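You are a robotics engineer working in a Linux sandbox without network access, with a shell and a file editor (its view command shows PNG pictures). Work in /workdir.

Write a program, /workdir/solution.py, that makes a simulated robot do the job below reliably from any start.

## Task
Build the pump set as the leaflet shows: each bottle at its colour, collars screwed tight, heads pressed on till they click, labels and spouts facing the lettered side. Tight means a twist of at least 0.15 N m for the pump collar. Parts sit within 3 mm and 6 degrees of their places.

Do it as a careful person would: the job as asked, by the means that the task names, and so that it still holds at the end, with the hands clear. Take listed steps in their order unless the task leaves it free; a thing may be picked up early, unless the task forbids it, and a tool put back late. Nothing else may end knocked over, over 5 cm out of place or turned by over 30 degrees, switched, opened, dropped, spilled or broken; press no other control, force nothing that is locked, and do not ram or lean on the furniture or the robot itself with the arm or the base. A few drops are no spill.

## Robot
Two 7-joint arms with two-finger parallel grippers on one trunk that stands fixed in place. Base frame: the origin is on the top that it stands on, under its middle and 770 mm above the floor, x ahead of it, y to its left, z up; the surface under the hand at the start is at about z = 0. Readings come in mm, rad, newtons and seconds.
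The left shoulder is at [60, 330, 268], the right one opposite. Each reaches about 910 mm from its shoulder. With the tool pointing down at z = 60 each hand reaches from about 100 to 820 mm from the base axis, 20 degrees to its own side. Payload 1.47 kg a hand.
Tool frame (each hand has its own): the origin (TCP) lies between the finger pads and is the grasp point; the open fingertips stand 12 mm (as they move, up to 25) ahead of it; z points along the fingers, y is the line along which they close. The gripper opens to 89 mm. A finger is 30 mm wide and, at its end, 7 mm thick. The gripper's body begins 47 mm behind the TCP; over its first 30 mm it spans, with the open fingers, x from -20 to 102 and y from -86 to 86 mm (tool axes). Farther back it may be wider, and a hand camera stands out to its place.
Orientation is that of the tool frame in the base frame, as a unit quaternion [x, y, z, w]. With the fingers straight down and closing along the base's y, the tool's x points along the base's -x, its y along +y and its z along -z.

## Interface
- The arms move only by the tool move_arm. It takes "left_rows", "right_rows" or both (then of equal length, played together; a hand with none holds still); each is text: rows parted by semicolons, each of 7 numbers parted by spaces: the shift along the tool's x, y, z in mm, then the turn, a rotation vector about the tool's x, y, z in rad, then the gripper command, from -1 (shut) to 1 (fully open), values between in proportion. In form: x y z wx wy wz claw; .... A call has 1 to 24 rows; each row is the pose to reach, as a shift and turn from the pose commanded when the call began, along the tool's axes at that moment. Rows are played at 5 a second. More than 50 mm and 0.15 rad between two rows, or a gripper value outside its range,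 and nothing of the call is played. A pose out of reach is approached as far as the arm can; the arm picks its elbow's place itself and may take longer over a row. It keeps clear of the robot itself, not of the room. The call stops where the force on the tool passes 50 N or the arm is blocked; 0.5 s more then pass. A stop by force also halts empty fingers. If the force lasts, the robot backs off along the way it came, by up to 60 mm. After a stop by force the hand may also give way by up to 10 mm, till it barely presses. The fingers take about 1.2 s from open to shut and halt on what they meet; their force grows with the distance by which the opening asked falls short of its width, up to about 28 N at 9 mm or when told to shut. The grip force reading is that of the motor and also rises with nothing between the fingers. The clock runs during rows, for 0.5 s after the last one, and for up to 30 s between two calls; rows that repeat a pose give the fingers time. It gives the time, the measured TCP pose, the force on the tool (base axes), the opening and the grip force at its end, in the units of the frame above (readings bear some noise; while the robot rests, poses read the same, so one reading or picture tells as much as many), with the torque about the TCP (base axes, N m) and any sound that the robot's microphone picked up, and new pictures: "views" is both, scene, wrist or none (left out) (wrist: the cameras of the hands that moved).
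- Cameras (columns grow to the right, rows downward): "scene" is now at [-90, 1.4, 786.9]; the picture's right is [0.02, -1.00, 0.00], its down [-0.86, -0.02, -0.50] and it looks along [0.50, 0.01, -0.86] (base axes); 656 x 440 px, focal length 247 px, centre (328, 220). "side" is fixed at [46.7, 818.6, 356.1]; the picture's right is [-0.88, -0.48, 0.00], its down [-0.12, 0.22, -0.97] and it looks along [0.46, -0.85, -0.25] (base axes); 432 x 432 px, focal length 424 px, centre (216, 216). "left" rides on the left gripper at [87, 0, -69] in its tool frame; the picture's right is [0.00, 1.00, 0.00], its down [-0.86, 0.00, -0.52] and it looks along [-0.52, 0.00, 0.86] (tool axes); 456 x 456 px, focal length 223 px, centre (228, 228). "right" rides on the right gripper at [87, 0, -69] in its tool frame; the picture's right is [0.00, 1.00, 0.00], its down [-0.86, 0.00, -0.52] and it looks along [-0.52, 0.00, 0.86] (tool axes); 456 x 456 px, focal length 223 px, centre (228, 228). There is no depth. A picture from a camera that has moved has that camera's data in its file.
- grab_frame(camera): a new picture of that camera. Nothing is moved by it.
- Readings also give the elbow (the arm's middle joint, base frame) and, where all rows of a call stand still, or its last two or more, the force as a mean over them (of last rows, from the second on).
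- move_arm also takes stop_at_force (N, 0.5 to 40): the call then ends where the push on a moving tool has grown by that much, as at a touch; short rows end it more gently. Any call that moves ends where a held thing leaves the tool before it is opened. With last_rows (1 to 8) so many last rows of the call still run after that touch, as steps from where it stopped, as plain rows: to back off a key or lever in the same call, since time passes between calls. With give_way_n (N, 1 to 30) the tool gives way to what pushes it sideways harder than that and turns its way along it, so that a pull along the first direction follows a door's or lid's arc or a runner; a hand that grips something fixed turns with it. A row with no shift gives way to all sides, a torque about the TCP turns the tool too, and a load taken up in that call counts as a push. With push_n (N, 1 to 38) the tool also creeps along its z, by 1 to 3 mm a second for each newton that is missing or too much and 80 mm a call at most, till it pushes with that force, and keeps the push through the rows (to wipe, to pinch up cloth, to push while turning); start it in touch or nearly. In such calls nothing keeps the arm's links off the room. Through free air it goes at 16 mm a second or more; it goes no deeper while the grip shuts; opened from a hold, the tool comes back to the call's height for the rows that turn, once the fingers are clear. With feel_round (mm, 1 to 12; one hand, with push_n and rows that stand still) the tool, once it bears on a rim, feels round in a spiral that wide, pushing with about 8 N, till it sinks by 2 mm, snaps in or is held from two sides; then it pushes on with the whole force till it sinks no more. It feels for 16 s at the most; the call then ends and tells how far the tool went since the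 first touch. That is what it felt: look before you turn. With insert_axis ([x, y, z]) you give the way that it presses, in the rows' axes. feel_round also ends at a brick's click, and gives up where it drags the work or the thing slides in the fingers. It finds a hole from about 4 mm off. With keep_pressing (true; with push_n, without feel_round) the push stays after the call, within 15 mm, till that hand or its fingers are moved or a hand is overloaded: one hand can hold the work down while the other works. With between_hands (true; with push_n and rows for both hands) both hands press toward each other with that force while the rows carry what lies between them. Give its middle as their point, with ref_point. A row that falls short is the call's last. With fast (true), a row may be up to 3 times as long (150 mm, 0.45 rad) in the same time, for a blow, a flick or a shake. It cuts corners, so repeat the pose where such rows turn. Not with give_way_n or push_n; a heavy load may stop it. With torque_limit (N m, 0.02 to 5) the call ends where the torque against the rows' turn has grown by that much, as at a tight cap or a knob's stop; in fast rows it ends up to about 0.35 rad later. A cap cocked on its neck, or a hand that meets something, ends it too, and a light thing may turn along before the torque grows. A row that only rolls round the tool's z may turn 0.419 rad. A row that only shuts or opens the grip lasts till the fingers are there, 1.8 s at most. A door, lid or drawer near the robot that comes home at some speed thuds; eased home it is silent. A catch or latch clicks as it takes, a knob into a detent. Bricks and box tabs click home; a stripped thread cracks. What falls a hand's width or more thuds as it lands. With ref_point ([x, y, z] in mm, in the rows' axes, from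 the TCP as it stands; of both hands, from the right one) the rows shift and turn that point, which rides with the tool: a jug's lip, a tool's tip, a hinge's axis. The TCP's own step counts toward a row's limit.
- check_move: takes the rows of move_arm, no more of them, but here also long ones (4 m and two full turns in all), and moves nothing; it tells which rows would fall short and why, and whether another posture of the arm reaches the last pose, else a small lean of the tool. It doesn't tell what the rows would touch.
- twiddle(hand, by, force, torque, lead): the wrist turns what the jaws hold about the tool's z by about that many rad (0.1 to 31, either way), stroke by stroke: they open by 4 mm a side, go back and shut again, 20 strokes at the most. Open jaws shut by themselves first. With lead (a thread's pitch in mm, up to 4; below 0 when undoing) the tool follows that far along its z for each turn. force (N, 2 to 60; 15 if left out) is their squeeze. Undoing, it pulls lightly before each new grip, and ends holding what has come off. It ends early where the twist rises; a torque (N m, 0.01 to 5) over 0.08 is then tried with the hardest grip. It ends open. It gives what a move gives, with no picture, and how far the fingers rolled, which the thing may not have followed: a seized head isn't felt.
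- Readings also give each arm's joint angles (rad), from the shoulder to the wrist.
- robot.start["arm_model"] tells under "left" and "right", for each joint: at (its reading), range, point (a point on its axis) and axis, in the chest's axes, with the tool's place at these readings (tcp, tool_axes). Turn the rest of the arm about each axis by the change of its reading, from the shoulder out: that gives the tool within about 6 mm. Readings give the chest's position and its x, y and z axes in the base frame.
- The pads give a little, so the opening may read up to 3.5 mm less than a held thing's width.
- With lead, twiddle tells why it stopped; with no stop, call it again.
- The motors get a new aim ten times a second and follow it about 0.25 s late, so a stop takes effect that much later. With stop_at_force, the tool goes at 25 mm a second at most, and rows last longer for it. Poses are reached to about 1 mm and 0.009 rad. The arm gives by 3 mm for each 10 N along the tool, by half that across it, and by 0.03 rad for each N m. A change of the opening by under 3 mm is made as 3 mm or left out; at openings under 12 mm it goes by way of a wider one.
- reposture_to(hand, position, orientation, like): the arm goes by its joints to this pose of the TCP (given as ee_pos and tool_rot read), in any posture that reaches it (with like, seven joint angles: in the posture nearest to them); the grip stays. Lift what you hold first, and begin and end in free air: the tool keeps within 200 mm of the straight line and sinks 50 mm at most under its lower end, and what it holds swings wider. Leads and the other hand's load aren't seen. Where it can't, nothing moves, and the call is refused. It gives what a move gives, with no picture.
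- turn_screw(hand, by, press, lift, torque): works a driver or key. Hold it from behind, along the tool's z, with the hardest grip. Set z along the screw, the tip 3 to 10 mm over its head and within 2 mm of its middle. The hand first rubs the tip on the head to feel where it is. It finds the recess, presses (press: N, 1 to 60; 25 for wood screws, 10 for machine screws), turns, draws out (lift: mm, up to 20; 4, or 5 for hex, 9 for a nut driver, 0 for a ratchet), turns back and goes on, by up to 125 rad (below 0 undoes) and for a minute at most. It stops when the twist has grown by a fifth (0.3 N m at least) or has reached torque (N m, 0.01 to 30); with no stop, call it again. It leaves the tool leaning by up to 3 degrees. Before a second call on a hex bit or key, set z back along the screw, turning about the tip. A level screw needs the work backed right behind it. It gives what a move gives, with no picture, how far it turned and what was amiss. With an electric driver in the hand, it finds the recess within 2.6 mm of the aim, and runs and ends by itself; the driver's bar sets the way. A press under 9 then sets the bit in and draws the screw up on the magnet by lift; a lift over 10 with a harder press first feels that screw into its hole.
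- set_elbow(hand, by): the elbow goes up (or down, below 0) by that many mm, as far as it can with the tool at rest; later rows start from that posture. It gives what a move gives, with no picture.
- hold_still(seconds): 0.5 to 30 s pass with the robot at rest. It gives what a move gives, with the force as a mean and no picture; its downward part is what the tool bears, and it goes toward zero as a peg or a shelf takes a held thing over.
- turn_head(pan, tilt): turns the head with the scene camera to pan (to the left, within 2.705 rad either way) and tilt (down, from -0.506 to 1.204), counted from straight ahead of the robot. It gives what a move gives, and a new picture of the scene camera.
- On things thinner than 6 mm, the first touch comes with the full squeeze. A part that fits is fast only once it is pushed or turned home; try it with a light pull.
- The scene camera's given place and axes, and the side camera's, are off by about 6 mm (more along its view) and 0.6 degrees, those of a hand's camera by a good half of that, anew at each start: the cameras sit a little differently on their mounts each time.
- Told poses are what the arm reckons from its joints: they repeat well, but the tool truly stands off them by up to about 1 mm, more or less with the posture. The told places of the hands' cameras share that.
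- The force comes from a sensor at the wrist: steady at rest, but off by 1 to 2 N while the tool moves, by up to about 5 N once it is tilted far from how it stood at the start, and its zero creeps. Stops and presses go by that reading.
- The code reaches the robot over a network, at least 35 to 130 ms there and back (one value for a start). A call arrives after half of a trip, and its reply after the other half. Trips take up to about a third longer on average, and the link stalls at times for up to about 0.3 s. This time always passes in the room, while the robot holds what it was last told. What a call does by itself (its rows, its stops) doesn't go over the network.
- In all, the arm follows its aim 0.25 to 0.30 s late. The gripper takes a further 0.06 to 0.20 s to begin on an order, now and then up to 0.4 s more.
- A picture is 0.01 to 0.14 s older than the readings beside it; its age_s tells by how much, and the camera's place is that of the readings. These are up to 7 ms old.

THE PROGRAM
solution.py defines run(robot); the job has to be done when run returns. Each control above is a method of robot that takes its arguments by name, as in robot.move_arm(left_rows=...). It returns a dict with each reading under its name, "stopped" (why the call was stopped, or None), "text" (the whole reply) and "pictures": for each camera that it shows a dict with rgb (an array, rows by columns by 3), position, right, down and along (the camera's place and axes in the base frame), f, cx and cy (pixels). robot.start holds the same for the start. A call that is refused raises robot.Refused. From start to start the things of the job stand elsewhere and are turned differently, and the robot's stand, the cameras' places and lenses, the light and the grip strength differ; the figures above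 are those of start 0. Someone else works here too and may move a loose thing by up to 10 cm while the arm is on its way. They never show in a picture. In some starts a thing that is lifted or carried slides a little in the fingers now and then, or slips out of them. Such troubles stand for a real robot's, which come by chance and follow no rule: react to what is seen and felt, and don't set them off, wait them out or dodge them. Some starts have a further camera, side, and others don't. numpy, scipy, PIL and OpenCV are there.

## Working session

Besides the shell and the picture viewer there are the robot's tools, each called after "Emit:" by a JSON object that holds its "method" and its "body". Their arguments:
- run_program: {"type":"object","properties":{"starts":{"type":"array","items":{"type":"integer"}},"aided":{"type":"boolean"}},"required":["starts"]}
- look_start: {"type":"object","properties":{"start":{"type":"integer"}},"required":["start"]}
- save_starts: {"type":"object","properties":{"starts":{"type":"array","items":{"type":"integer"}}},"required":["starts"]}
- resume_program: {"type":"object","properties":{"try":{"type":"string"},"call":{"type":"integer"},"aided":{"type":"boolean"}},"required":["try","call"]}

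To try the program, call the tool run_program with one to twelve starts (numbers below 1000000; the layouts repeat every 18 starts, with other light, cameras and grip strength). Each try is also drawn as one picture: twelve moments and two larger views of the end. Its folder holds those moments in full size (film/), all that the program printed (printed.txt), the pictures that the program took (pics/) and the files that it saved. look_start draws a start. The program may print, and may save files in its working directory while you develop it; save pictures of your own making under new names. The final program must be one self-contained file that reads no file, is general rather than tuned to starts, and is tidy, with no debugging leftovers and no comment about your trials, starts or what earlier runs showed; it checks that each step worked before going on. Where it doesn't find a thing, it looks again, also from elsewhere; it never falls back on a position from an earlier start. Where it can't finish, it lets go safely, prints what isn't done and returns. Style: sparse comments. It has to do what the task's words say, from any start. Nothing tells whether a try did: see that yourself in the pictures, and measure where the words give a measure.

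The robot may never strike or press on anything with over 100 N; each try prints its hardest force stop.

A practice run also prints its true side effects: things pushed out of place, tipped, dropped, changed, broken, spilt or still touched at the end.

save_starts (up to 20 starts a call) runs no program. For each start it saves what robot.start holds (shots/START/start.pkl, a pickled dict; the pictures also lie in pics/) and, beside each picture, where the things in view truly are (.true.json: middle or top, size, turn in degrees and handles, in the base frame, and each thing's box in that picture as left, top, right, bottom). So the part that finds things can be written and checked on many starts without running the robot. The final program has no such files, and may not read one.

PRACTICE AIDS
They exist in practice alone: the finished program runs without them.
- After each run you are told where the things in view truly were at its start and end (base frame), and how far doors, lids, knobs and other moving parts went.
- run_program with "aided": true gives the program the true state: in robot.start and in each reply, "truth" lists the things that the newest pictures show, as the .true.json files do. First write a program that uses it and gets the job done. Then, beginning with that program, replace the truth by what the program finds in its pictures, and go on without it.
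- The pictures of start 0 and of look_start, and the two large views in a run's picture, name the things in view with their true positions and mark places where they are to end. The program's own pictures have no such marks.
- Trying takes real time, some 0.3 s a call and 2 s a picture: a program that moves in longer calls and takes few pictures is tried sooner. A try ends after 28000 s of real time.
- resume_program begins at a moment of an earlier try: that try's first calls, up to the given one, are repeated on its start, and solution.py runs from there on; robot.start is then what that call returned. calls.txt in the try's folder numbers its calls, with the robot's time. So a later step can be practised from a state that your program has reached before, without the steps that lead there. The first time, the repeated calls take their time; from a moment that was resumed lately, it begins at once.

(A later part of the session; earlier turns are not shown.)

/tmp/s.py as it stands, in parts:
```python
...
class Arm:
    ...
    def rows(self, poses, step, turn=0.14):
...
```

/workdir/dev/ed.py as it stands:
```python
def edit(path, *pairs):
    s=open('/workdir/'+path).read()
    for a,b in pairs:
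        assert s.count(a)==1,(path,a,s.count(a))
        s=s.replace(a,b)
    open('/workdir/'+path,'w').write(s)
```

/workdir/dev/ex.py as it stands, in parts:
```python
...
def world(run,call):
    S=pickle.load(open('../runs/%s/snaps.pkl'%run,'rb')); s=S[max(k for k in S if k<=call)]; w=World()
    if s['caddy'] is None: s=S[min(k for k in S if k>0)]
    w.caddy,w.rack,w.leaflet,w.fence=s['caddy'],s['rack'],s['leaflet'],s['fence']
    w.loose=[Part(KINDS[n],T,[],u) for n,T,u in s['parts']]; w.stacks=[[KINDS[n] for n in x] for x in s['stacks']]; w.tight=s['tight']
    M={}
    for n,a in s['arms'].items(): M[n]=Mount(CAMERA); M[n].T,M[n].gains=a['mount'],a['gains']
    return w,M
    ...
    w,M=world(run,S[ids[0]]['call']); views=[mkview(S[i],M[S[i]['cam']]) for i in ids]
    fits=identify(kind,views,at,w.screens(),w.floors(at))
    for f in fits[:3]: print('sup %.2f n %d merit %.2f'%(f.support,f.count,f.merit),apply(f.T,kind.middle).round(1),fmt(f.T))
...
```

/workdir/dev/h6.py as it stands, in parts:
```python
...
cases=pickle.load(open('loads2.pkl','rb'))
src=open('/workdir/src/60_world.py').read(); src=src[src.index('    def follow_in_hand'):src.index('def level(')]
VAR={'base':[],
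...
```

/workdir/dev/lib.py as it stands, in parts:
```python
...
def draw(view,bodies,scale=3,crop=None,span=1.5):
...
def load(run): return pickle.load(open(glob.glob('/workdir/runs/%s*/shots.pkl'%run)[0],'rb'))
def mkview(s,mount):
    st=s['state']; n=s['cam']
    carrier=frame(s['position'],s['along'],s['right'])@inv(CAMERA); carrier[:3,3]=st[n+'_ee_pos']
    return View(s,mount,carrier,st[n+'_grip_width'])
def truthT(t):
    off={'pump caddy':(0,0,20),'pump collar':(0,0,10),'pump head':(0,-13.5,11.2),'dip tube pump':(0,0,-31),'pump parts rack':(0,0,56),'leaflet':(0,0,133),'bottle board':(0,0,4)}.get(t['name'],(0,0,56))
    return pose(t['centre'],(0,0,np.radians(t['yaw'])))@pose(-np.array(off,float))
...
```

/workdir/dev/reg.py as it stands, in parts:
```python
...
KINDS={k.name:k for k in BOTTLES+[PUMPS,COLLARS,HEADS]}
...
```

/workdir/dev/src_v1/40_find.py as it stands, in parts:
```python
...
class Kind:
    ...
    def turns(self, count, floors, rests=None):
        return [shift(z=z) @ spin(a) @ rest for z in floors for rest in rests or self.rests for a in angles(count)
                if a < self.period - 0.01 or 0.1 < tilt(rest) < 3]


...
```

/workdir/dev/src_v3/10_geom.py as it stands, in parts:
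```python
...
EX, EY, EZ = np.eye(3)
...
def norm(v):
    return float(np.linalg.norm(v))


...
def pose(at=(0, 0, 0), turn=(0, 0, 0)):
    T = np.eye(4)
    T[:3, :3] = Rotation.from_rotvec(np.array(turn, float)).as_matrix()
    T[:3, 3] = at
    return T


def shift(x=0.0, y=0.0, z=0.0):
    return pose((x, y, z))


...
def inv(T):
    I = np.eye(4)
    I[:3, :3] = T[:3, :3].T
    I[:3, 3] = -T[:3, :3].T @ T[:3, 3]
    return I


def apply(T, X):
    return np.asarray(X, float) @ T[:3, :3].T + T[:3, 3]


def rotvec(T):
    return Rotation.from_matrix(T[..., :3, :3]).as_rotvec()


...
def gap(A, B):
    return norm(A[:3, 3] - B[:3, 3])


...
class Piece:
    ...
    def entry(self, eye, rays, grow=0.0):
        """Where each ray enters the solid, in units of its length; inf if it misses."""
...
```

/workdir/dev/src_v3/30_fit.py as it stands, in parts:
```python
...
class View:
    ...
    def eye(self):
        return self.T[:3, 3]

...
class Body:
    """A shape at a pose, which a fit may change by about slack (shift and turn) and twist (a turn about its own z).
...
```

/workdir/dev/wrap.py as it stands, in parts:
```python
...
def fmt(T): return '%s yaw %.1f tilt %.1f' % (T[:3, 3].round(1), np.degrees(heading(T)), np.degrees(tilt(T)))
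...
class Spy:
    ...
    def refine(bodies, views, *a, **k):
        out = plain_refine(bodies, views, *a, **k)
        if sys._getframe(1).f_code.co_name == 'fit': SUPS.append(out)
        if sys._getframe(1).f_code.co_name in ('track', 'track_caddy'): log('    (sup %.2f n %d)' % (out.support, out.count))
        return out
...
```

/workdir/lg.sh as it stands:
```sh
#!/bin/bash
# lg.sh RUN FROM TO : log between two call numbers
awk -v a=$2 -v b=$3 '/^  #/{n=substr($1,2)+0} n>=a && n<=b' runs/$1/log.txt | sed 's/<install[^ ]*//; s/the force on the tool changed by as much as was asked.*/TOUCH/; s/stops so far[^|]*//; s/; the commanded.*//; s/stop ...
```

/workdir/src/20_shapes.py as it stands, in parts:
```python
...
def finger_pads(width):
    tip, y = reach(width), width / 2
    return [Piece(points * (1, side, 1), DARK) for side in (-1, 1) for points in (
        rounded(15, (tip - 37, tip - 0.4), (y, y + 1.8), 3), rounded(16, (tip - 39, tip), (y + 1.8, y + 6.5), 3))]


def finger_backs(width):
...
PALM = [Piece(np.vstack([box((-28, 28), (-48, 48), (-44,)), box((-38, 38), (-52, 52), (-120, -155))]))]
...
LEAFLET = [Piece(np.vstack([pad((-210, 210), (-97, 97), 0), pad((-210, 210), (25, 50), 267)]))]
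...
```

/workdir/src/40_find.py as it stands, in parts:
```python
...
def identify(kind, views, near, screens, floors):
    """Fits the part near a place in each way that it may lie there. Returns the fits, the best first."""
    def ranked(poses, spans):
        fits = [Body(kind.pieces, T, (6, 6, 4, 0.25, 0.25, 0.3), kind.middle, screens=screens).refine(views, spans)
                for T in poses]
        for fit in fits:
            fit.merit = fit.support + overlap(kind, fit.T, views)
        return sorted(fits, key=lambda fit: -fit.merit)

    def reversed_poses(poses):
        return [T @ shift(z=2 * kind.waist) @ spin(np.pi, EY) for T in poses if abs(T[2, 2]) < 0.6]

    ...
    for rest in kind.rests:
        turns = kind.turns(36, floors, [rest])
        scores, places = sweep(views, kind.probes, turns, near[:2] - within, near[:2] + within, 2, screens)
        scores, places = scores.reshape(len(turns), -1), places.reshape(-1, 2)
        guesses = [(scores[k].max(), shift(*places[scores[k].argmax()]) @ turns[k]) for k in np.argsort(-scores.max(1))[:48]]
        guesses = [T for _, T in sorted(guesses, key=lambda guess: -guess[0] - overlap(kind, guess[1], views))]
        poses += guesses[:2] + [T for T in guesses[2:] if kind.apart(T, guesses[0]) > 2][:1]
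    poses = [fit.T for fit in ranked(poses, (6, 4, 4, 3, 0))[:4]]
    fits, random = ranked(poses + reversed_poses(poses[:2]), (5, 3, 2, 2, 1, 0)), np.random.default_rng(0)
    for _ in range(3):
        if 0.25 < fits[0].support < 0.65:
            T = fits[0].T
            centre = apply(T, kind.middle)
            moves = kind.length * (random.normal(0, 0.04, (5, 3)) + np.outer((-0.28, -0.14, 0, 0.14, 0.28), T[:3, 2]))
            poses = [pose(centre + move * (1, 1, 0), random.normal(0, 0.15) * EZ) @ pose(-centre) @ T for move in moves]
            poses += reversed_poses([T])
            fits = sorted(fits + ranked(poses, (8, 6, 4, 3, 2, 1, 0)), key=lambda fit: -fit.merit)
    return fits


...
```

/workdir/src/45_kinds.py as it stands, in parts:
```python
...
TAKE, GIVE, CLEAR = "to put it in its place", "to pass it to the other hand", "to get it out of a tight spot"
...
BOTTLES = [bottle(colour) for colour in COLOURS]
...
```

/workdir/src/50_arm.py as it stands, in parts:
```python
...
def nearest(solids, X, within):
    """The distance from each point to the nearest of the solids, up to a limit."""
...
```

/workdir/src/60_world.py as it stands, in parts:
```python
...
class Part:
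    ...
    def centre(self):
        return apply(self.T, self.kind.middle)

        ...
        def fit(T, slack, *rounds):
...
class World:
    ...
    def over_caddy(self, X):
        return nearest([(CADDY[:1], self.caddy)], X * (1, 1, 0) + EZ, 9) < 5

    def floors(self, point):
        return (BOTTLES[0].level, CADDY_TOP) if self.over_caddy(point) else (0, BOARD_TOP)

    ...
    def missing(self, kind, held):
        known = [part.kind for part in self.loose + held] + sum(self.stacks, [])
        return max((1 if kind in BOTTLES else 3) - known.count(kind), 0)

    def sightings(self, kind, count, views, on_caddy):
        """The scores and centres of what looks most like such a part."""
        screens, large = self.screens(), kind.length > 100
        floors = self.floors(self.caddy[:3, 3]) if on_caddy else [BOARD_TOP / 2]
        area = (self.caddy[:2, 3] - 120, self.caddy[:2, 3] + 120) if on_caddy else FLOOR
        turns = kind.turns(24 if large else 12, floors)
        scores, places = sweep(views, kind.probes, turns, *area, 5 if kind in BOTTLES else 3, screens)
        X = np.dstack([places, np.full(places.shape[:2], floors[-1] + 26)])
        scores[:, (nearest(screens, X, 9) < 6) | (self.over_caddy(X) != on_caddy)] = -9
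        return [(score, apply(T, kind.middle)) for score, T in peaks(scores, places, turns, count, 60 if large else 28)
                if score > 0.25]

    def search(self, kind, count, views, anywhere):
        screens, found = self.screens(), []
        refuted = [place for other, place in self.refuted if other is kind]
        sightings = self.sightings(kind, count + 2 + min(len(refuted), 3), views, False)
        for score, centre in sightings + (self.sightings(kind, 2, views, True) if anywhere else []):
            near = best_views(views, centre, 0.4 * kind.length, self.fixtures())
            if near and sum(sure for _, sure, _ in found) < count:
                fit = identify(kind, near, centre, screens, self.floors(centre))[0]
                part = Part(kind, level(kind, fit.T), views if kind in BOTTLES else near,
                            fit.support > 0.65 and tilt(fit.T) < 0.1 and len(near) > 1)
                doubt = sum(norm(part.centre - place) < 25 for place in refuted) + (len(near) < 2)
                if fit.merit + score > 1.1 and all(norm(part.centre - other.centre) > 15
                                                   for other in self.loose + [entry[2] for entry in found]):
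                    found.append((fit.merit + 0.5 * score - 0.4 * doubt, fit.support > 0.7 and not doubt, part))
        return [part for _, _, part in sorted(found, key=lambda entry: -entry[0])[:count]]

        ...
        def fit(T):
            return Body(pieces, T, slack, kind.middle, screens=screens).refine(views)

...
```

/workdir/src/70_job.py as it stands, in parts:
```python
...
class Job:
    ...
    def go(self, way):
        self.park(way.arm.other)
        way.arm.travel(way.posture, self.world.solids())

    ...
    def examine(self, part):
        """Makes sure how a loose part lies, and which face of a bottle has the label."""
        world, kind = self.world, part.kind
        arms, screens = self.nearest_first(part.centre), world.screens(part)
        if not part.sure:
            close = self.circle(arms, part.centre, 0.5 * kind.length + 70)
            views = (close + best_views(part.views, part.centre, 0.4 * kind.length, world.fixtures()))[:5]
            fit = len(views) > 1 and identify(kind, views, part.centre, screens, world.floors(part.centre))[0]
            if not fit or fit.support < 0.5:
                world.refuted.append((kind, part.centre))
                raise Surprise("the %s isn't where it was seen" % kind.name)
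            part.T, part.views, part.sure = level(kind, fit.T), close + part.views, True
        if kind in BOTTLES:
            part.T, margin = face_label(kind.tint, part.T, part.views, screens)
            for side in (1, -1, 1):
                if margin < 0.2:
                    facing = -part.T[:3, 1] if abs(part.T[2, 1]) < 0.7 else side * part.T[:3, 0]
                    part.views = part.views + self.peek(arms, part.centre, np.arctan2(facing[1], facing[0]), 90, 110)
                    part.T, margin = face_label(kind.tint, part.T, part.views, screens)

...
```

```bash
cd /workdir/dev; export OMP_NUM_THREADS=1 OPENBLAS_NUM_THREADS=1; cat reg.py; cat > sv.py <<'E'
# sv.py RUN kind : replay the later surveys' search for one kind
from ex import *
run,kind=sys.argv[1],KINDS[sys.argv[2]]; lo,hi=map(int,sys.argv[3].split(','))
S=pickle.load(open('../runs/%s/shots.pkl'%run,'rb')); groups=[]; last=-9
for i,s in enumerate(S):
    if s['tag'].startswith('peek<survey'):
        if i!=last+1: groups.append([])
        groups[-1].append(i); last=i
for g in groups:
    if not lo<=S[g[0]]['call']<=hi: continue
    w,M=world(run,S[g[0]]['call']); views=[mkview(S[i],M[S[i]['cam']]) for i in g]
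    name={'pump':'dip tube pump'}.get(kind.name,kind.name); truth=[t['centre'] for i in g for t in S[i]['truth'] if name in t['name'] and t['centre'][2]<60]
    w.loose=[p for p in w.loose if p.kind in BOTTLES and p.kind is not kind]; t=time.time()
    print('call',S[g[0]]['call'],'truth',np.unique(truth,axis=0).tolist(),[(round(s,2),c.round().astype(int).tolist()) for s,c in w.sightings(kind,5,views,False)])
    for p in w.search(kind,max(w.missing(kind,[]),1),views,False): print('     ->',p.centre.round(1),fmt(p.T),'%.0fs'%(time.time()-t))
E
python3 sv.py 034_start92 collar 290,700
```

```text
# regression of first survey on stored runs
from lib import *
KINDS={k.name:k for k in BOTTLES+[PUMPS,COLLARS,HEADS]}
NAMES={'pump':'dip tube pump','collar':'pump collar','head':'pump head'}
runs=sorted(sum([glob.glob('/workdir/runs/%s_*/snaps.pkl'%p) for p in sys.argv[2].split(',')],[]))[int(sys.argv[1])::2]
for run in runs:
    run=run[:-10]; SN=pickle.load(open(run+'/snaps.pkl','rb')); S=pickle.load(open(run+'/shots.pkl','rb')); keys=sorted(SN)
    if len(keys)<2: continue
    sn=SN[keys[1]]; M={}
    for n,a in sn['arms'].items(): M[n]=Mount(CAMERA); M[n].T,M[n].gains=a['mount'],a['gains']
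    shots=list(itertools.takewhile(lambda s:'survey' in s['tag'],S)); views=[mkview(s,M[s['cam']]) for s in shots]
    truth={(t['name'],tuple(t['centre'])):t for s in shots for t in (s['truth'] or [])}.values()
    w=World(); t0=time.time(); w.find_fixtures(views); w.caddy=sn['caddy']; w.find_parts(views,[],len(sys.argv)>3); out=[]
    for p in w.loose:
        k=p.kind; c=apply(p.T,(k.points.min(0)+k.points.max(0))/2)
        same=[t for t in truth if t['name']==NAMES.get(k.name,k.tint+' pump bottle')]
        if not same: continue
        t=min(same,key=lambda t:norm(c-t['centre'])); e=norm(c-t['centre']); dt=np.degrees(tilt(p.T))-t['tilt']
        if e>(3.5 if p.sure else 10) or (p.sure and abs(dt)>8): out.append('%s%s e%.0f dt%.0f'%(k.name,'!' if p.sure else '',e,dt))
    print(run.split('/')[-1],len(w.loose),'unsure',sum(not p.sure for p in w.loose),'%.0fs'%(time.time()-t0),out,flush=True)
call 308 truth [[287.0, -313.0, 16.0], [387.0, -79.0, 17.0]] [(1.04, [287, -314, 14]), (0.62, [458, 247, 21]), (0.59, [167, -497, 21]), (0.58, [395, -80, 21]), (0.54, [614, 295, 21])]
     -> [ 285.3 -311.8   13.1] [ 285.8 -309.     3.5] yaw -4.5 tilt 16.5 7s
     -> [473.7 245.9  14.7] [483.4 247.7  13.8] yaw -79.5 tilt 84.8 7s
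call 418 truth [[388.0, -79.0, 17.0]] [(0.64, [170, -497, 21]), (0.59, [131, -506, 21]), (0.59, [392, -497, 21]), (0.58, [401, -71, 21]), (0.58, [458, 244, 21])]
     -> [ 158.5 -514.1   16. ] [ 158.3 -504.1   15. ] yaw 1.2 tilt 84.2 5s
call 457 truth [[388.0, -79.0, 17.0]] [(0.72, [389, -62, 21]), (0.56, [164, -497, 21]), (0.52, [458, 247, 21]), (0.51, [392, -497, 21]), (0.49, [227, -491, 21])]
     -> [390.  -74.8  24.5] [390.6 -84.8  24.9] yaw -176.8 tilt 92.5 7s
call 507 truth [[388.0, -79.0, 17.0]] [(0.65, [386, -62, 21]), (0.56, [458, 244, 21]), (0.51, [410, -503, 21]), (0.49, [134, -137, 21]), (0.48, [182, -275, 21])]
     -> [386.8 -77.4  18.4] [376.9 -76.2  17.3] yaw 83.2 tilt 83.4 7s
call 556 truth [[388.0, -79.0, 17.0]] [(0.64, [377, -71, 21]), (0.58, [458, 244, 21]), (0.53, [389, -497, 21]), (0.53, [155, -500, 21]), (0.52, [617, 295, 21])]
     -> [471.7 244.   18.6] [461.7 243.6  18.4] yaw 92.2 tilt 88.9 7s
call 594 truth [[388.0, -79.0, 17.0]] [(0.65, [389, -62, 21]), (0.59, [146, -500, 21]), (0.53, [458, 244, 21]), (0.46, [500, -23, 21]), (0.46, [632, 298, 21])]
     -> [386.4 -79.4  15.3] [382.7 -82.5   6.6] yaw 13.0 tilt 29.4 7s
call 632 truth [[388.0, -79.0, 17.0]] [(0.63, [380, -65, 21]), (0.61, [458, 244, 21]), (0.59, [410, -503, 21]), (0.49, [134, -137, 21]), (0.47, [407, -74, 21])]
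     -> [474.5 246.6  14.8] [484.3 247.6  13.2] yaw -84.4 tilt 80.7 8s
call 686 truth [[388.0, -79.0, 17.0]] [(0.63, [386, -62, 21]), (0.62, [167, -497, 21]), (0.56, [410, -503, 21]), (0.55, [236, -488, 21]), (0.54, [458, 241, 21])]
     -> [388.7 -77.3  26. ] [396.6 -83.2  27.5] yaw -126.1 tilt 98.9 7s
```

```bash
cd /workdir/dev; export OMP_NUM_THREADS=1 OPENBLAS_NUM_THREADS=1; python3 - <<'E'
from ed import edit
edit('src/40_find.py',
('''    fits, random = ranked(poses + reversed_poses(poses[:2]), (5, 3, 2, 2, 1, 0)), np.random.default_rng(0)
    for _ in range(3):
        if 0.25 < fits[0].support < 0.65:
            T = fits[0].T
            centre = apply(T, kind.middle)
            moves = kind.length * (random.normal(0, 0.04, (5, 3)) + np.outer((-0.28, -0.14, 0, 0.14, 0.28), T[:3, 2]))
            poses = [pose(centre + move * (1, 1, 0), random.normal(0, 0.15) * EZ) @ pose(-centre) @ T for move in moves]
            poses += reversed_poses([T])
            fits = sorted(fits + ranked(poses, (8, 6, 4, 3, 2, 1, 0)), key=lambda fit: -fit.merit)
    return fits
''','''    best, random = ranked(poses + reversed_poses(poses[:2]), (5, 3, 2, 2, 1, 0))[0], np.random.default_rng(0)
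    for attempt in range(4):
        if 0.25 < best.support < 0.7:
            centre = apply(best.T, kind.middle)
            if attempt == 1:
                poses = [shift(*centre[:2]) @ T for T in kind.turns(12 if kind.round else 8, [np.mean(floors)])]
            else:
                moves = random.normal(0, 0.04, (5, 3)) + np.outer((-0.28, -0.14, 0, 0.14, 0.28), best.T[:3, 2])
                poses = [pose(centre + kind.length * move * (1, 1, 0), random.normal(0, 0.15) * EZ) @ pose(-centre) @ best.T
                         for move in moves] + reversed_poses([best.T])
            best = max(best, ranked(poses, (8, 6, 4, 3, 2, 1, 0))[0], key=lambda fit: fit.merit)
    return best
'''),
('"""Fits the part near a place in each way that it may lie there. Returns the fits, the best first."""','"""Fits the part near a place in each way that it may lie there. Returns the best fit."""'))
edit('src/60_world.py',
('''    def floors(self, point):''','''    def barred(self, X):
        """Whether points lie where no hand can go."""
        return (X[..., 1] < self.fence) | (nearest([(LEAFLET, self.leaflet)], X * (1, 1, 0) + EZ, 9) < 5)

    def floors(self, point):'''),
('(nearest(screens, X, 9) < 6) | (self.over_caddy(X) != on_caddy)]','(nearest(screens, X, 9) < 6) | self.barred(X) | (self.over_caddy(X) != on_caddy)]'),
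('self.floors(centre))[0]','self.floors(centre))'),
('''                if fit.merit + score > 1.1 and all(norm(part.centre - other.centre) > 15
                                                   for other in self.loose + [entry[2] for entry in found]):
''','''                apart = all(norm(part.centre - other.centre) > 15 for other in self.loose + [entry[2] for entry in found])
                if fit.merit + score > 1.1 and apart and not self.barred(part.centre):
'''))
edit('src/70_job.py',('world.floors(part.centre))[0]','world.floors(part.centre))'))
E
sed -i 's/    fits=identify(kind,views,at,w.screens(),w.floors(at))/    fits=[identify(kind,views,at,w.screens(),w.floors(at))]/' ex.py
python3 sv.py 034_start92 collar 290,700 | grep -- "->" & python3 ex.py 034_start92 collar 390,-75,24:115,116,117 388,-79,16:237,238,239; wait
```

```text
sup 0.75 n 161 merit 1.38 [388.8 -78.8  15.2] [382.9 -86.8  15.3] yaw 143.8 tilt 90.8
[([388.0, -79.0, 17.0], 142.0, 90), ([323.0, 164.0, 120.0], -90.0, 0), ([276.0, 108.0, 120.0], -83.0, 0)]
sup 0.69 n 195 merit 1.29 [388.1 -78.5  16.7] [394.4 -70.7  16.4] yaw -39.2 tilt 88.0
[([388.0, -79.0, 17.0], 142.0, 90), ([323.0, 164.0, 120.0], -90.0, 0), ([276.0, 108.0, 120.0], -83.0, 0)]
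     -> [ 285.3 -311.8   13.1] [ 285.8 -309.     3.5] yaw -4.5 tilt 16.5 9s
     -> [387.1 -78.1  16.5] [393.4 -70.4  16.5] yaw -39.0 tilt 90.1 9s
     -> [387.6 -78.3  16.6] [393.7 -70.3  16.6] yaw -37.4 tilt 89.9 11s
     -> [387.6 -75.4  20.1] [379.8 -69.4  18.3] yaw 52.6 tilt 79.8 7s
     -> [387.  -77.8  17.7] [393.3 -70.1  17.7] yaw -39.2 tilt 90.0 4s
     -> [387.8 -78.5  16.5] [393.9 -70.6  16.4] yaw -37.6 tilt 89.5 8s
     -> [387.  -78.5  16.2] [393.3 -70.7  15.8] yaw -38.6 tilt 87.5 8s
     -> [387.4 -78.8  15.6] [393.6 -71.   15.6] yaw -38.2 tilt 89.5 11s
     -> [387.7 -78.2  16.6] [393.7 -70.3  16.4] yaw -37.2 tilt 88.6 9s
```

```bash
cd /workdir; ./lg.sh 034_start103 216 345 210 | grep -v "shot\|repo\| mv " | head -70
```

```text
** injected drop of pump [191. 180. 326.]
    first 0.75 kept of 79
 load pump slid [0. 0. 0.] [0. 0. 0.] [191.2 179.9 265.3] err [  0.2  -0.1 172.3] yaw -39.1/-8.0 tilt 0.1/0.0
 caddy [260.  206.   20.2] err [ 0.  -0.   0.2] yaw -159.2/-159.0 tilt 0.0/0.0
 on_seat orange bottle 2 sup 0.67 n 66 off [-0.3 -0.2 -0. ] [191.  180.   68.2] err [ 1.  -0.   0.2] yaw -159.4/-159.0 tilt 0.0/0.0
!! Surprise ('the pump slipped from the fingers',) reach<insert
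 caddy [259.5 206.6  20.2] err [-0.5  0.6  0.2] yaw -159.2/-159.0 tilt 0.0/0.0
 on_seat pump 2 sup 0.61 n 122 off [-0.   0.5  0.5] [189.5 179.9  94. ] err [-1.5 -0.1  1. ] yaw -163.1/-8.0 tilt 1.7/0.0
survey: caddy [259.5 206.6   0.2] yaw -159.2 tilt 0.0 rack [ 222.3 -141.7   -0.1] yaw -89.4 tilt 0.1 
     pump [ 247.5 -460.5   10.9] yaw -87.9 tilt 88.1 False
     collar [239.6 -35.8   6.6] yaw 6.2 tilt 30.4 False
     collar [ 182.1 -188.     7.7] yaw -7.4 tilt 0.0 True
     collar [ 249.9 -229.2    8.8] yaw 2.8 tilt 0.0 True
     head [ 158.7 -236.4    7. ] yaw 81.5 tilt 0.0 True
     head [ 137.3 -112.2    6.9] yaw -33.2 tilt 0.0 True
     head [165.8 -43.8   7. ] yaw -179.6 tilt 0.0 True
!! Surprise ("the pump isn't where it was seen",) examine<fetch
 caddy [259.7 206.4  20.1] err [-0.3  0.4  0.1] yaw -158.9/-159.0 tilt 0.0/0.0
 on_seat pump 2 sup 0.64 n 121 off [-0.   0.6  0.8] [190.  178.6  94.2] err [-1.  -1.4  1.2] yaw -164.8/-8.0 tilt 1.9/0.0
survey: caddy [259.7 206.4   0.1] yaw -158.9 tilt 0.0 rack [ 222.  -141.5   -0.3] yaw -89.5 tilt 0.0 
     pump [ 167.3 -459.3   11.4] yaw -95.9 tilt 84.9 False
     collar [238.9 -35.5   7.5] yaw 4.3 tilt 28.6 False
     collar [ 182.1 -187.5    7.7] yaw 1.5 tilt 0.0 True
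     collar [ 250.1 -228.     9. ] yaw 1.2 tilt 6.0 False
     head [ 137.3 -111.8    6.8] yaw -33.2 tilt 0.0 True
     head [165.8 -43.6   7. ] yaw -179.4 tilt 0.0 True
     head [ 158.5 -236.3    6.7] yaw 81.7 tilt 0.0 True
!! Surprise ("the pump isn't where it was seen",) examine<fetch
 caddy [259.5 206.3  20.1] err [-0.5  0.3  0.1] yaw -158.8/-159.0 tilt 0.0/0.0
 on_seat pump 2 sup 0.65 n 119 off [-0.3  0.7  0.6] [190.5 178.2  94. ] err [-0.5 -1.8  1. ] yaw -165.8/-8.0 tilt 1.8/0.0
survey: caddy [259.5 206.3   0.1] yaw -158.8 tilt 0.0 rack [ 222.1 -139.7   -0.2] yaw -89.5 tilt 0.0 
     pump [ 194.6 -455.4   17.5] yaw 92.4 tilt 81.8 False
     collar [238.9 -35.2   7.1] yaw 6.8 tilt 27.1 False
     collar [ 181.9 -187.5    7.5] yaw -0.4 tilt 0.0 True
     collar [ 249.7 -229.2    8.3] yaw 4.9 tilt 0.0 True
     head [ 137.4 -111.9    7.1] yaw -33.0 tilt 0.0 True
     head [165.9 -43.7   7. ] yaw -179.5 tilt 0.0 True
     head [ 158.7 -236.2    7. ] yaw 81.2 tilt 0.0 True
!! Surprise ("the pump isn't where it was seen",) examine<fetch
```

```bash
cd /workdir; for f in runs/03[2-4]_*/log.txt; do awk -v f=$f '/^  #/{tag=$0} /on_seat/{ if (tag ~ /circle<survey/) print substr(f,6,13), $0}' $f; done | sed 's/off \[[^]]*\] \[[^]]*\]//; s/yaw.*tilt/tilt/' | sort -k3,3 -k6 | cut -c1-120
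```

```text
033_start103/  on_seat collar 0 sup 0.27 n 297  err [ 89.8 263.8 111.1] tilt 5.3/26.0
034_start103/  on_seat collar 0 sup 0.27 n 301  err [ 89.3 263.1 113.6] tilt 4.0/26.0
034_start92/l  on_seat collar 2 sup 0.30 n 280  err [-49.8 -56.6   3.5] tilt 4.4/0.0
034_start92/l  on_seat collar 2 sup 0.30 n 283  err [-49.9 -56.9   3.7] tilt 4.4/0.0
034_start92/l  on_seat collar 2 sup 0.30 n 285  err [-49.3 -55.7   4.9] tilt 4.4/0.0
034_start92/l  on_seat collar 2 sup 0.31 n 283  err [-49.9 -56.7   3.6] tilt 4.1/0.0
034_start92/l  on_seat collar 2 sup 0.31 n 284  err [-49.7 -56.1   4.4] tilt 4.4/0.0
034_start92/l  on_seat collar 2 sup 0.31 n 294  err [-49.3 -55.8   6.4] tilt 1.7/0.0
034_start92/l  on_seat collar 2 sup 0.32 n 283  err [-50.  -56.5   3.7] tilt 5.3/0.0
034_start92/l  on_seat collar 2 sup 0.32 n 284  err [-49.7 -56.6   3.6] tilt 4.8/0.0
034_start92/l  on_seat collar 2 sup 0.32 n 284  err [-49.9 -56.8   3.5] tilt 4.5/0.0
034_start92/l  on_seat collar 2 sup 0.32 n 285  err [-49.8 -56.5   4.3] tilt 5.9/0.0
034_start91/l  on_seat collar 1 sup 0.32 n 291  err [ 3.  73.5  4.5] tilt 3.8/0.0
034_start92/l  on_seat collar 2 sup 0.33 n 281  err [-49.6 -56.3   3.9] tilt 4.2/0.0
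034_start92/l  on_seat collar 2 sup 0.33 n 282  err [-49.8 -56.7   3.3] tilt 4.2/0.0
034_start103/  on_seat collar 2 sup 0.33 n 292  err [-68.6 -25.    3.6] tilt 4.3/0.0
034_start103/  on_seat collar 2 sup 0.33 n 293  err [-68.6 -25.4   3.5] tilt 3.9/0.0
034_start92/l  on_seat collar 2 sup 0.35 n 284  err [-50.  -56.8   3.5] tilt 4.9/0.0
034_start90/l  on_seat collar 0 sup 0.36 n 293  err [-34.  120.4 108.4] tilt 4.8/26.0
034_start95/l  on_seat collar 0 sup 0.38 n 294  err [-128.9  199.   105.4] tilt 5.9/0.0
034_start92/l  on_seat collar 1 sup 0.38 n 300  err [-47.2 -56.1   8.6] tilt 5.9/0.0
034_start91/l  on_seat collar 0 sup 0.82 n 293  err [-0.3 -0.1 -0.8] tilt 0.7/0.0
032_start78/l  on_seat head 1 sup 0.19 n 213  err [ 46.7 -48.8   2.2] tilt 1.8/0.0
033_start85/l  on_seat head 1 sup 0.21 n 210  err [-51.  -35.3  -1.7] tilt 2.4/1.0
032_start60/l  on_seat head 2 sup 0.24 n 201  err [ 42.9 -75.4   3.8] tilt 1.9/0.0
032_start60/l  on_seat head 2 sup 0.25 n 199  err [ 35.  -51.8  -0.5] tilt 2.0/0.0
032_start60/l  on_seat head 2 sup 0.25 n 205  err [ 41.9 -73.9  10. ] tilt 0.6/0.0
032_start60/l  on_seat head 2 sup 0.25 n 208  err [ 41.5 -74.1  10.8] tilt 1.7/0.0
032_start75/l  on_seat head 1 sup 0.25 n 215  err [63.4 62.5  4.3] tilt 5.2/1.0
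032_start60/l  on_seat head 2 sup 0.26 n 201  err [ 34.9 -51.6  -0.6] tilt 2.2/0.0
032_start60/l  on_seat head 2 sup 0.27 n 204  err [ 43.  -75.2   4. ] tilt 2.5/0.0
032_start60/l  on_seat head 2 sup 0.27 n 207  err [ 34.9 -50.7   4.1] tilt 3.4/0.0
032_start60/l  on_seat head 2 sup 0.28 n 198  err [ 36.5 -49.9  -4.5] tilt 4.6/0.0
032_start60/l  on_seat head 2 sup 0.28 n 199  err [ 36.4 -49.7  -4. ] tilt 4.3/0.0
034_start91/l  on_seat head 2 sup 0.31 n 208  err [-7.4 71.9  1.4] tilt 2.9/0.0
034_start95/l  on_seat orange bottle 2 sup 0.24 n 445  err [-89.6  -6.7  55.3] tilt 2.5/120.0
034_start90/l  on_seat pump 0 sup 0.42 n 120  err [ 105.5 -168.6   91.4] tilt 0.7/85.0
034_start94/l  on_seat pump 2 sup 0.61 n 120  err [-36.5  62.5   1.1] tilt 1.0/0.0
034_start103/  on_seat pump 2 sup 0.61 n 122  err [-1.5 -0.1  1. ] tilt 1.7/0.0
034_start103/  on_seat pump 2 sup 0.62 n 120  err [-0.9 -1.2  1. ] tilt 1.6/0.0
034_start103/  on_seat pump 2 sup 0.64 n 121  err [-1.  -1.4  1.2] tilt 1.9/0.0
034_start103/  on_seat pump 2 sup 0.65 n 119  err [-0.5 -1.8  1. ] tilt 1.8/0.0
034_start94/l  on_seat pump 0 sup 0.76 n 124  err [1.5 0.6 0.8] tilt 0.8/0.0
034_start94/l  on_seat purple bottle 1 sup 0.35 n 417  err [-7.4 12.8 13.1] tilt 2.6/19.0
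034_start90/l  on_seat purple bottle 1 sup 0.40 n 262  err [ 16.2   9.  -15.3] tilt 1.8/23.0
034_start92/l  on_seat teal bottle 0 sup 0.82 n 313  err [-0.2 -0.1  0.5] tilt 0.7/0.0
```

```bash
cd /workdir; ./lg.sh 034_start95 150 260 200 | grep -v "shot\|repo\|peek" | head -80
```

```text
 on_seat orange bottle 2 sup 0.24 n 445 off [ 2.5  2.5 27.3] [408.4  38.3  95.3] err [-89.6  -6.7  55.3] yaw -0.7/88.0 tilt 2.5/120.0
survey: caddy [333.1  38.8   0. ] yaw -0.7 tilt 0.0 rack [ 385.6 -223.1   -0.3] yaw -89.6 tilt 0.0 
     pump [ 475.1 -160.8  111.9] yaw -89.6 tilt 0.0 True
     pump [ 475.5 -222.3  111.8] yaw -89.6 tilt 0.0 True
     pump [ 476.  -284.5  111.8] yaw -89.6 tilt 0.0 True
     orange bottle [441.5  48.4  21.2] yaw 86.9 tilt 86.3 False
     collar [ 389.6 -161.5    8.1] yaw 2.6 tilt 0.0 True
     collar [ 329.6 -335.2    4.7] yaw 2.4 tilt 16.3 False
     collar [ 425.4 -218.     8.4] yaw -4.3 tilt 0.0 True
     head [ 315.8 -286.     7.4] yaw -89.6 tilt 0.0 True
     head [ 284.5 -153.7    7.2] yaw 149.8 tilt 0.0 True
     head [ 261.9 -203.2    7.2] yaw 45.8 tilt 0.0 True
 examined orange bottle [449.9  47.   68.1] yaw 87.0 tilt 119.9
 plan orange bottle ('right', np.float64(4.3), 'to pass it to the other hand', 'lean 1', array([ 0.73,  0.29, -0.  ,  1.68,  0.02,  1.15, -2.37]))
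  #164 [289.6] r mv travel<go<pick<fetch p[497.5, 45.0, 225.6] w88.9 F[0, 0, -1]  
 track orange bottle [498.   44.6  40.2] err [ 0.  -0.4  0.2] yaw 87.8/88.0 tilt 119.3/120.0
  #167 [292.7] r mv reach<pick<fetch p[474.4, 44.5, 110.0] w64.0 F[0, 0, 0]  
 track orange bottle [497.9  45.5  40.5] err [-0.1  0.5  0.5] yaw 88.3/88.0 tilt 118.6/120.0
  #169 [293.9] r mv take<pick<fetch p[474.1, 44.7, 92.0] w64.0 F[0, 0, 0]  
  #170 [295.6] r mv take<pick<fetch p[474.5, 45.6, 64.1] w64.0 F[0, 0, 0] {'stop': 6} 
  #171 [297.6] r mv grip<take<pick<fetch p[474.6, 45.7, 64.3] w48.0 F[0, 0, 0]  
  #172 [298.8] r mv pick<fetch p[474.6, 45.8, 84.4] w48.0 F[0, 0, -1]  
  #173 [300.9] r mv travel<go<hand_over p[474.5, 45.4, 261.8] w48.0 F[0, 0, -1]  
    first 0.20 best 0.97 n 177 of 6
 load orange bottle slid [ 0.2  0.4 -1.1] [-0.2 -0.1 -0.5] [329.8  18.2 337. ] err [-0.2 -2.8 -0. ] yaw 179.5/179.0 tilt 47.9/49.0
  #178 [307.9] l mv grip<hand_over p[199.9, 475.2, 370.4] w64.0 F[0, 0, 0]  
  #180 [311.0] l mv reach<hand_over p[330.2, 95.6, 406.3] w64.0 F[-1, -1, 1]  
  #181 [312.6] l mv hand_over p[329.7, 64.2, 378.0] w64.0 F[-1, -1, 1]  
  #182 [314.4] l mv hand_over p[329.5, 43.0, 359.2] w64.0 F[-1, -1, 1] {'stop': 5} 
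  #183 [316.4] l mv grip<hand_over p[330.0, 43.9, 359.1] w48.0 F[-1, -1, 1]  
  #184 [317.6] r mv grip<let_go<hand_over p[330.1, -10.4, 323.7] w64.5 F[-1, 1, -2]  
  #185 [319.2] r mv let_go<hand_over p[330.3, -53.6, 338.1] w64.5 F[-1, 0, -1]  
  #186 [320.1] r mv hand_over p[330.5, -82.3, 347.6] w64.5 F[-1, 0, -1]  
    first 0.51 best 0.82 n 233 of 77
 load orange bottle slid [-1.3 -0.1  2. ] [ 0.3  0.2 -3. ] [405.8  37.5 257.8] err [-0.2 -0.5 -0.2] yaw -3.9/-1.0 tilt 0.5/1.0
 caddy [333.   38.8  20.1] err [ 0.  -0.2  0.1] yaw -0.7/-1.0 tilt 0.0/0.0
  #192 [339.3] l mv reach<insert p[407.7, 38.4, 136.3] w48.0 F[0, 0, 0] {'stop': 8} 
    first 0.79 best 0.79 n 234 of 77
 load orange bottle slid [-0.8 -0.1  2.1] [ 0.3 -0.2 -3. ] [406.9  38.  104.3] err [-0.1 -1.   0.3] yaw -0.8/2.0 tilt 0.5/1.0
 caddy [333.2  38.8  19.9] err [ 0.2 -0.2 -0.1] yaw -0.7/-1.0 tilt 0.0/0.0
  #194 [341.2] l mv reach<insert p[408.0, 38.5, 136.4] w48.0 F[0, 0, 0] {'stop': 8} 
  #195 [342.8] l mv lower<insert p[407.8, 38.1, 122.8] w48.0 F[0, -1, 0] {'stop': 4} stopped in row 5 (left hand): TOUCH
  #196 [343.9] l mv lower<insert p[409.1, 38.5, 125.4] w48.0 F[-3, -1, 2]  
  #197 [345.0] l mv lower<insert p[409.2, 38.5, 125.5] w48.0 F[-2, 0, 1] {'stop': 3} stopped in row 3 (left hand): TOUCH
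  #198 [346.1] l mv lower<insert p[407.7, 39.6, 127.4] w48.0 F[0, 0, 0]  
  #199 [347.7] l mv lower<insert p[407.1, 38.6, 124.2] w48.0 F[0, -1, 0] {'stop': 3} stopped in row 4 (left hand): TOUCH
  #200 [348.7] l mv lower<insert p[409.6, 39.8, 127.3] w48.0 F[0, -3, 1]  
  #201 [349.9] l mv lower<insert p[409.7, 40.1, 127.1] w48.0 F[0, -2, 0] {'stop': 3} stopped in row 3 (left hand): TOUCH
  #202 [351.0] l mv lower<insert p[407.5, 38.0, 129.0] w48.0 F[0, 0, 0]  
  #203 [352.4] l mv lower<insert p[407.4, 37.4, 123.4] w48.0 F[0, -1, 0] {'stop': 3} 
  #204 [353.5] l mv lower<insert p[407.5, 37.3, 123.4] w48.0 F[0, 0, 1] {'stop': 4} stopped in row 2 (left hand): TOUCH
  #205 [354.5] l mv lower<insert p[406.6, 39.6, 126.1] w48.0 F[-1, -2, 1]  
  #206 [356.0] l mv lower<insert p[407.8, 38.7, 124.5] w48.0 F[0, -3, 1] {'stop': 3} stopped in row 4 (left hand): TOUCH
  #207 [357.1] l mv lower<insert p[408.5, 38.8, 125.7] w48.0 F[0, -1, 0]  
  #208 [358.5] l mv lower<insert p[407.9, 37.9, 124.0] w48.0 F[0, -2, 0] {'stop': 3} stopped in row 4 (left hand): TOUCH
  #209 [359.5] l mv lower<insert p[410.7, 39.2, 126.7] w48.0 F[-5, -1, 2]  
  #210 [360.6] l mv lower<insert p[410.6, 39.0, 126.7] w48.0 F[-3, 0, 2] {'stop': 3} stopped in row 2 (left hand): TOUCH
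  #211 [361.7] l mv lower<insert p[406.6, 40.9, 128.2] w48.0 F[0, 0, 0]  
  #212 [363.3] l mv lower<insert p[406.9, 40.5, 125.9] w48.0 F[0, -2, 0] {'stop': 3} stopped in row 4 (left hand): TOUCH
  #213 [364.3] l mv lower<insert p[409.9, 36.0, 127.4] w48.0 F[0, 0, 0]  
  #214 [365.8] l mv lower<insert p[409.0, 35.8, 125.8] w48.0 F[-1, 0, 1] {'stop': 3} stopped in row 4 (left hand): TOUCH
  #215 [366.8] l mv lower<insert p[409.2, 42.7, 128.1] w48.0 F[0, 0, 0]  
  #216 [368.0] l mv lower<insert p[408.9, 42.4, 128.1] w48.0 F[0, 0, 1] {'stop': 3} stopped in row 3 (left hand): TOUCH
  #217 [369.0] l mv lower<insert p[406.1, 34.9, 129.4] w48.0 F[0, 0, 0]  
  #218 [370.5] l mv lower<insert p[406.0, 36.1, 126.3] w48.0 F[0, 1, 0] {'stop': 3} stopped in row 4 (left hand): TOUCH
  #219 [371.6] l mv lower<insert p[411.8, 38.6, 128.5] w48.0 F[0, 0, 0]  
  #220 [372.9] l mv lower<insert p[411.9, 38.7, 128.4] w48.0 F[0, 0, 1] {'stop': 3} stopped in row 4 (left hand): TOUCH
  #221 [373.9] l mv lower<insert p[403.6, 39.6, 130.0] w48.0 F[0, 0, 0]  
  #222 [375.4] l mv lower<insert p[404.2, 39.2, 128.1] w48.0 F[0, 0, 1] {'stop': 3} stopped in row 4 (left hand): TOUCH
  #223 [376.4] l mv lower<insert p[412.0, 36.9, 129.6] w48.0 F[0, 0, 0]  
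  #224 [377.7] l mv lower<insert p[411.9, 36.6, 128.3] w48.0 F[0, 0, 0] {'stop': 3} stopped in row 3 (left hand): TOUCH
  #225 [378.7] l mv lower<insert p[405.9, 41.9, 129.8] w48.0 F[0, 0, 0]  
  #226 [380.0] l mv lower<insert p[406.4, 41.7, 128.2] w48.0 F[0, 0, 1] {'stop': 3} stopped in row 4 (left hand): TOUCH
  #227 [381.2] l mv lower<insert p[407.7, 34.6, 130.0] w48.0 F[0, 0, 0]  
  #228 [382.4] l mv lower<insert p[408.0, 34.6, 128.2] w48.0 F[0, 0, 1] {'stop': 3} stopped in row 3 (left hand): TOUCH
  #229 [383.5] l mv lower<insert p[409.8, 42.7, 129.3] w48.0 F[0, 0, 0]  
  #230 [384.9] l mv lower<insert p[410.0, 42.0, 128.2] w48.0 F[0, 0, 1] {'stop': 3} stopped in row 4 (left hand): TOUCH
  #231 [385.9] l mv lower<insert p[404.6, 36.1, 129.9] w48.0 F[0, 0, 0]  
  #232 [387.2] l mv lower<insert p[404.8, 36.3, 128.0] w48.0 F[0, 0, 1] {'stop': 3} stopped in row 4 (left hand): TOUCH
  #233 [388.2] l mv insert p[404.1, 36.6, 136.6] w48.0 F[0, 0, 0]  
```

```bash
cd /workdir; ./lg.sh 034_start95 186 193 200 | grep "shot"; ./lg.sh 034_start95 233 250 200 | grep -v "repo\|peek"; grep " plan\| offers" runs/034_start95/log.txt | sed -n 4,6p
```

```text
  #191 shot 44 left check_load<insert
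  #193 shot 45 left check_load<insert
  #233 [388.2] l mv insert p[404.1, 36.6, 136.6] w48.0 F[0, 0, 0]  
!! Setback ("the orange bottle didn't go in",) insert
  #234 [389.7] l mv travel<go<insert p[403.6, 38.0, 287.6] w48.0 F[0, 0, 0]  
  #236 shot 46 left check_load<insert
    first 0.82 best 0.82 n 234 of 77
 load orange bottle slid [-2.6 -0.4  1.9] [ 0.  1. -3.] [406.5  37.9 255.6] err [-0.5 -1.1 -0.4] yaw -0.4/2.0 tilt 1.4/1.0
 caddy [333.3  38.9  20. ] err [ 0.3 -0.1 -0. ] yaw -0.6/-1.0 tilt 0.0/0.0
  #237 [398.5] l mv reach<insert p[408.1, 38.7, 136.8] w48.0 F[0, 0, 0] {'stop': 8} 
  #238 shot 47 left check_load<insert
    first 0.76 best 0.78 n 247 of 77
 load orange bottle slid [-1.1  0.6  1.6] [ 0.5  0.6 -0.2] [408.2  38.7 104.3] err [ 0.2 -0.3 -0.7] yaw 2.2/2.0 tilt 0.6/1.0
 caddy [333.6  38.6  19.9] err [ 0.6 -0.4 -0.1] yaw -0.6/-1.0 tilt 0.0/0.0
  #239 [400.4] l mv reach<insert p[408.4, 37.9, 137.1] w48.0 F[0, 0, 0] {'stop': 8} 
  #240 [403.0] l mv lower<insert p[407.7, 38.2, 100.4] w48.0 F[0, 0, 1] {'stop': 4} stopped in row 8 (left hand): TOUCH
  #241 [404.2] l mv grip<let_go<insert p[407.7, 38.2, 100.3] w63.6 F[0, 0, 0]  
  #242 [405.9] l mv let_go<insert p[407.4, 38.4, 145.6] w63.6 F[0, 0, 0]  
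  #243 shot 48 left insert
 caddy [333.2  38.7  19.9] err [ 0.2 -0.3 -0.1] yaw -0.6/-1.0 tilt 0.0/0.0
 on_seat orange bottle 2 sup 0.94 n 142 off [0.1 0.  0.7] [407.4  37.9  68.6] err [-0.6 -0.1  0.6] yaw -1.2/-1.0 tilt 0.1/0.0
== call 243 t 406 cpu 53 check_labels []
   POSTURE off [ 0.97  0.03 -0.    2.02  0.    1.1  -0.62] [-0.21 -0.    0.21  0.   -0.01 -0.    0.  ]
 caddy [333.3  38.9  19.9] err [ 0.3 -0.1 -0.1] yaw -0.7/-1.0 tilt 0.0/0.0
== call 247 t 411 cpu 53 install ['pump', 0]
 examined pump [ 475.1 -160.8  111.9] yaw -89.6 tilt 0.0
 plan pump ('right', np.float64(0.5), 'to put it in its place', 'lean 0', array([ 0.39, -0.11, -0.  ,  1.88,  0.  ,  1.37, -0.01]))
  #248 [412.9] l mv travel<park<go<pick<fetch p[332.3, -61.2, 226.0] w63.6 F[0, 0, 0]  
 plan orange bottle ('right', np.float64(4.3), 'to pass it to the other hand', 'lean 1', array([ 0.73,  0.29, -0.  ,  1.68,  0.02,  1.15, -2.37]))
 plan pump ('right', np.float64(0.5), 'to put it in its place', 'lean 0', array([ 0.39, -0.11, -0.  ,  1.88,  0.  ,  1.37, -0.01]))
 plan pump ('right', np.float64(0.1), 'to put it in its place', 'lean 0', array([ 0.25, -0.17, -0.  ,  1.95,  0.  ,  1.37, -0.15]))
```

```bash
cd /workdir/dev; export OMP_NUM_THREADS=1 OPENBLAS_NUM_THREADS=1; cat > b1.py <<'E'
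from ex import *
run='034_start95'; S=pickle.load(open('../runs/%s/shots.pkl'%run,'rb')); kind=BOTTLES[2]; rows=[]
for i in (44,45,47):
    s=S[i]; w,M=world(run,s['call']); v=mkview(s,M[s['cam']]); t=[t for t in s['truth'] if 'orange' in t['name']][0]
    tool=pose(s['state']['left_ee_pos'],Rotation.from_quat(s['state']['left_tool_rot']).as_rotvec()); Tt=inv(tool)@truthT(t)
    g=min([g for g in kind.grasps if g.use is TAKE],key=lambda g:gap(inv(g.T),Tt)+50*norm(rotvec(g.T@Tt)))
    screens=[(finger_pads(v.width)+finger_backs(v.width)+PALM,np.eye(4))]
    b0=Body(kind.pieces,inv(g.T),(0.3,0.2,2,0.006,0.03,0.006),g.pinch,True,screens).refine([v],(3,2,1,0))
    b1=Body(kind.pieces,b0.T,(1.5,1,1.5,.08,.08,.08),g.pinch,True,screens).refine([v],(4,3,2,1,0))
    for b in (b0,b1): print(i,'%.2f'%b.support,(g.T@b.T)[:3,3].round(1),np.degrees(rotvec(g.T@b.T)).round(1))
    print('   truth',(g.T@Tt)[:3,3].round(1),np.degrees(rotvec(g.T@Tt)).round(1))
    rows.append(np.vstack([draw(v,[b],3,190) for b in (b0,b1)]))
cv2.imwrite('/tmp/ex.png',np.hstack(rows)[...,::-1])
E
python3 b1.py
```

```text
44 0.51 [-2.9  0.3  0.1] [0.2 2.2 0.1]
44 0.65 [-2.9  1.2 -0.3] [1.  2.7 0.4]
   truth [-1.  -0.1  2.3] [-0.2  0.1 -0.1]
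45 0.76 [-1.   0.8  1.6] [ 0.6  0.6 -0.2]
45 0.80 [-1.1  0.6  2.1] [ 0.7 -0.1 -0.7]
   truth [-1.   0.6  1.9] [ 0.   0.2 -0.2]
47 0.78 [-1.1  0.6  1.6] [ 0.5  0.6 -0.2]
47 0.82 [-1.2  0.6  2.1] [ 0.6  0.2 -0.5]
   truth [-1.8  0.5  2.4] [ 0.1  1.1 -0.4]
```

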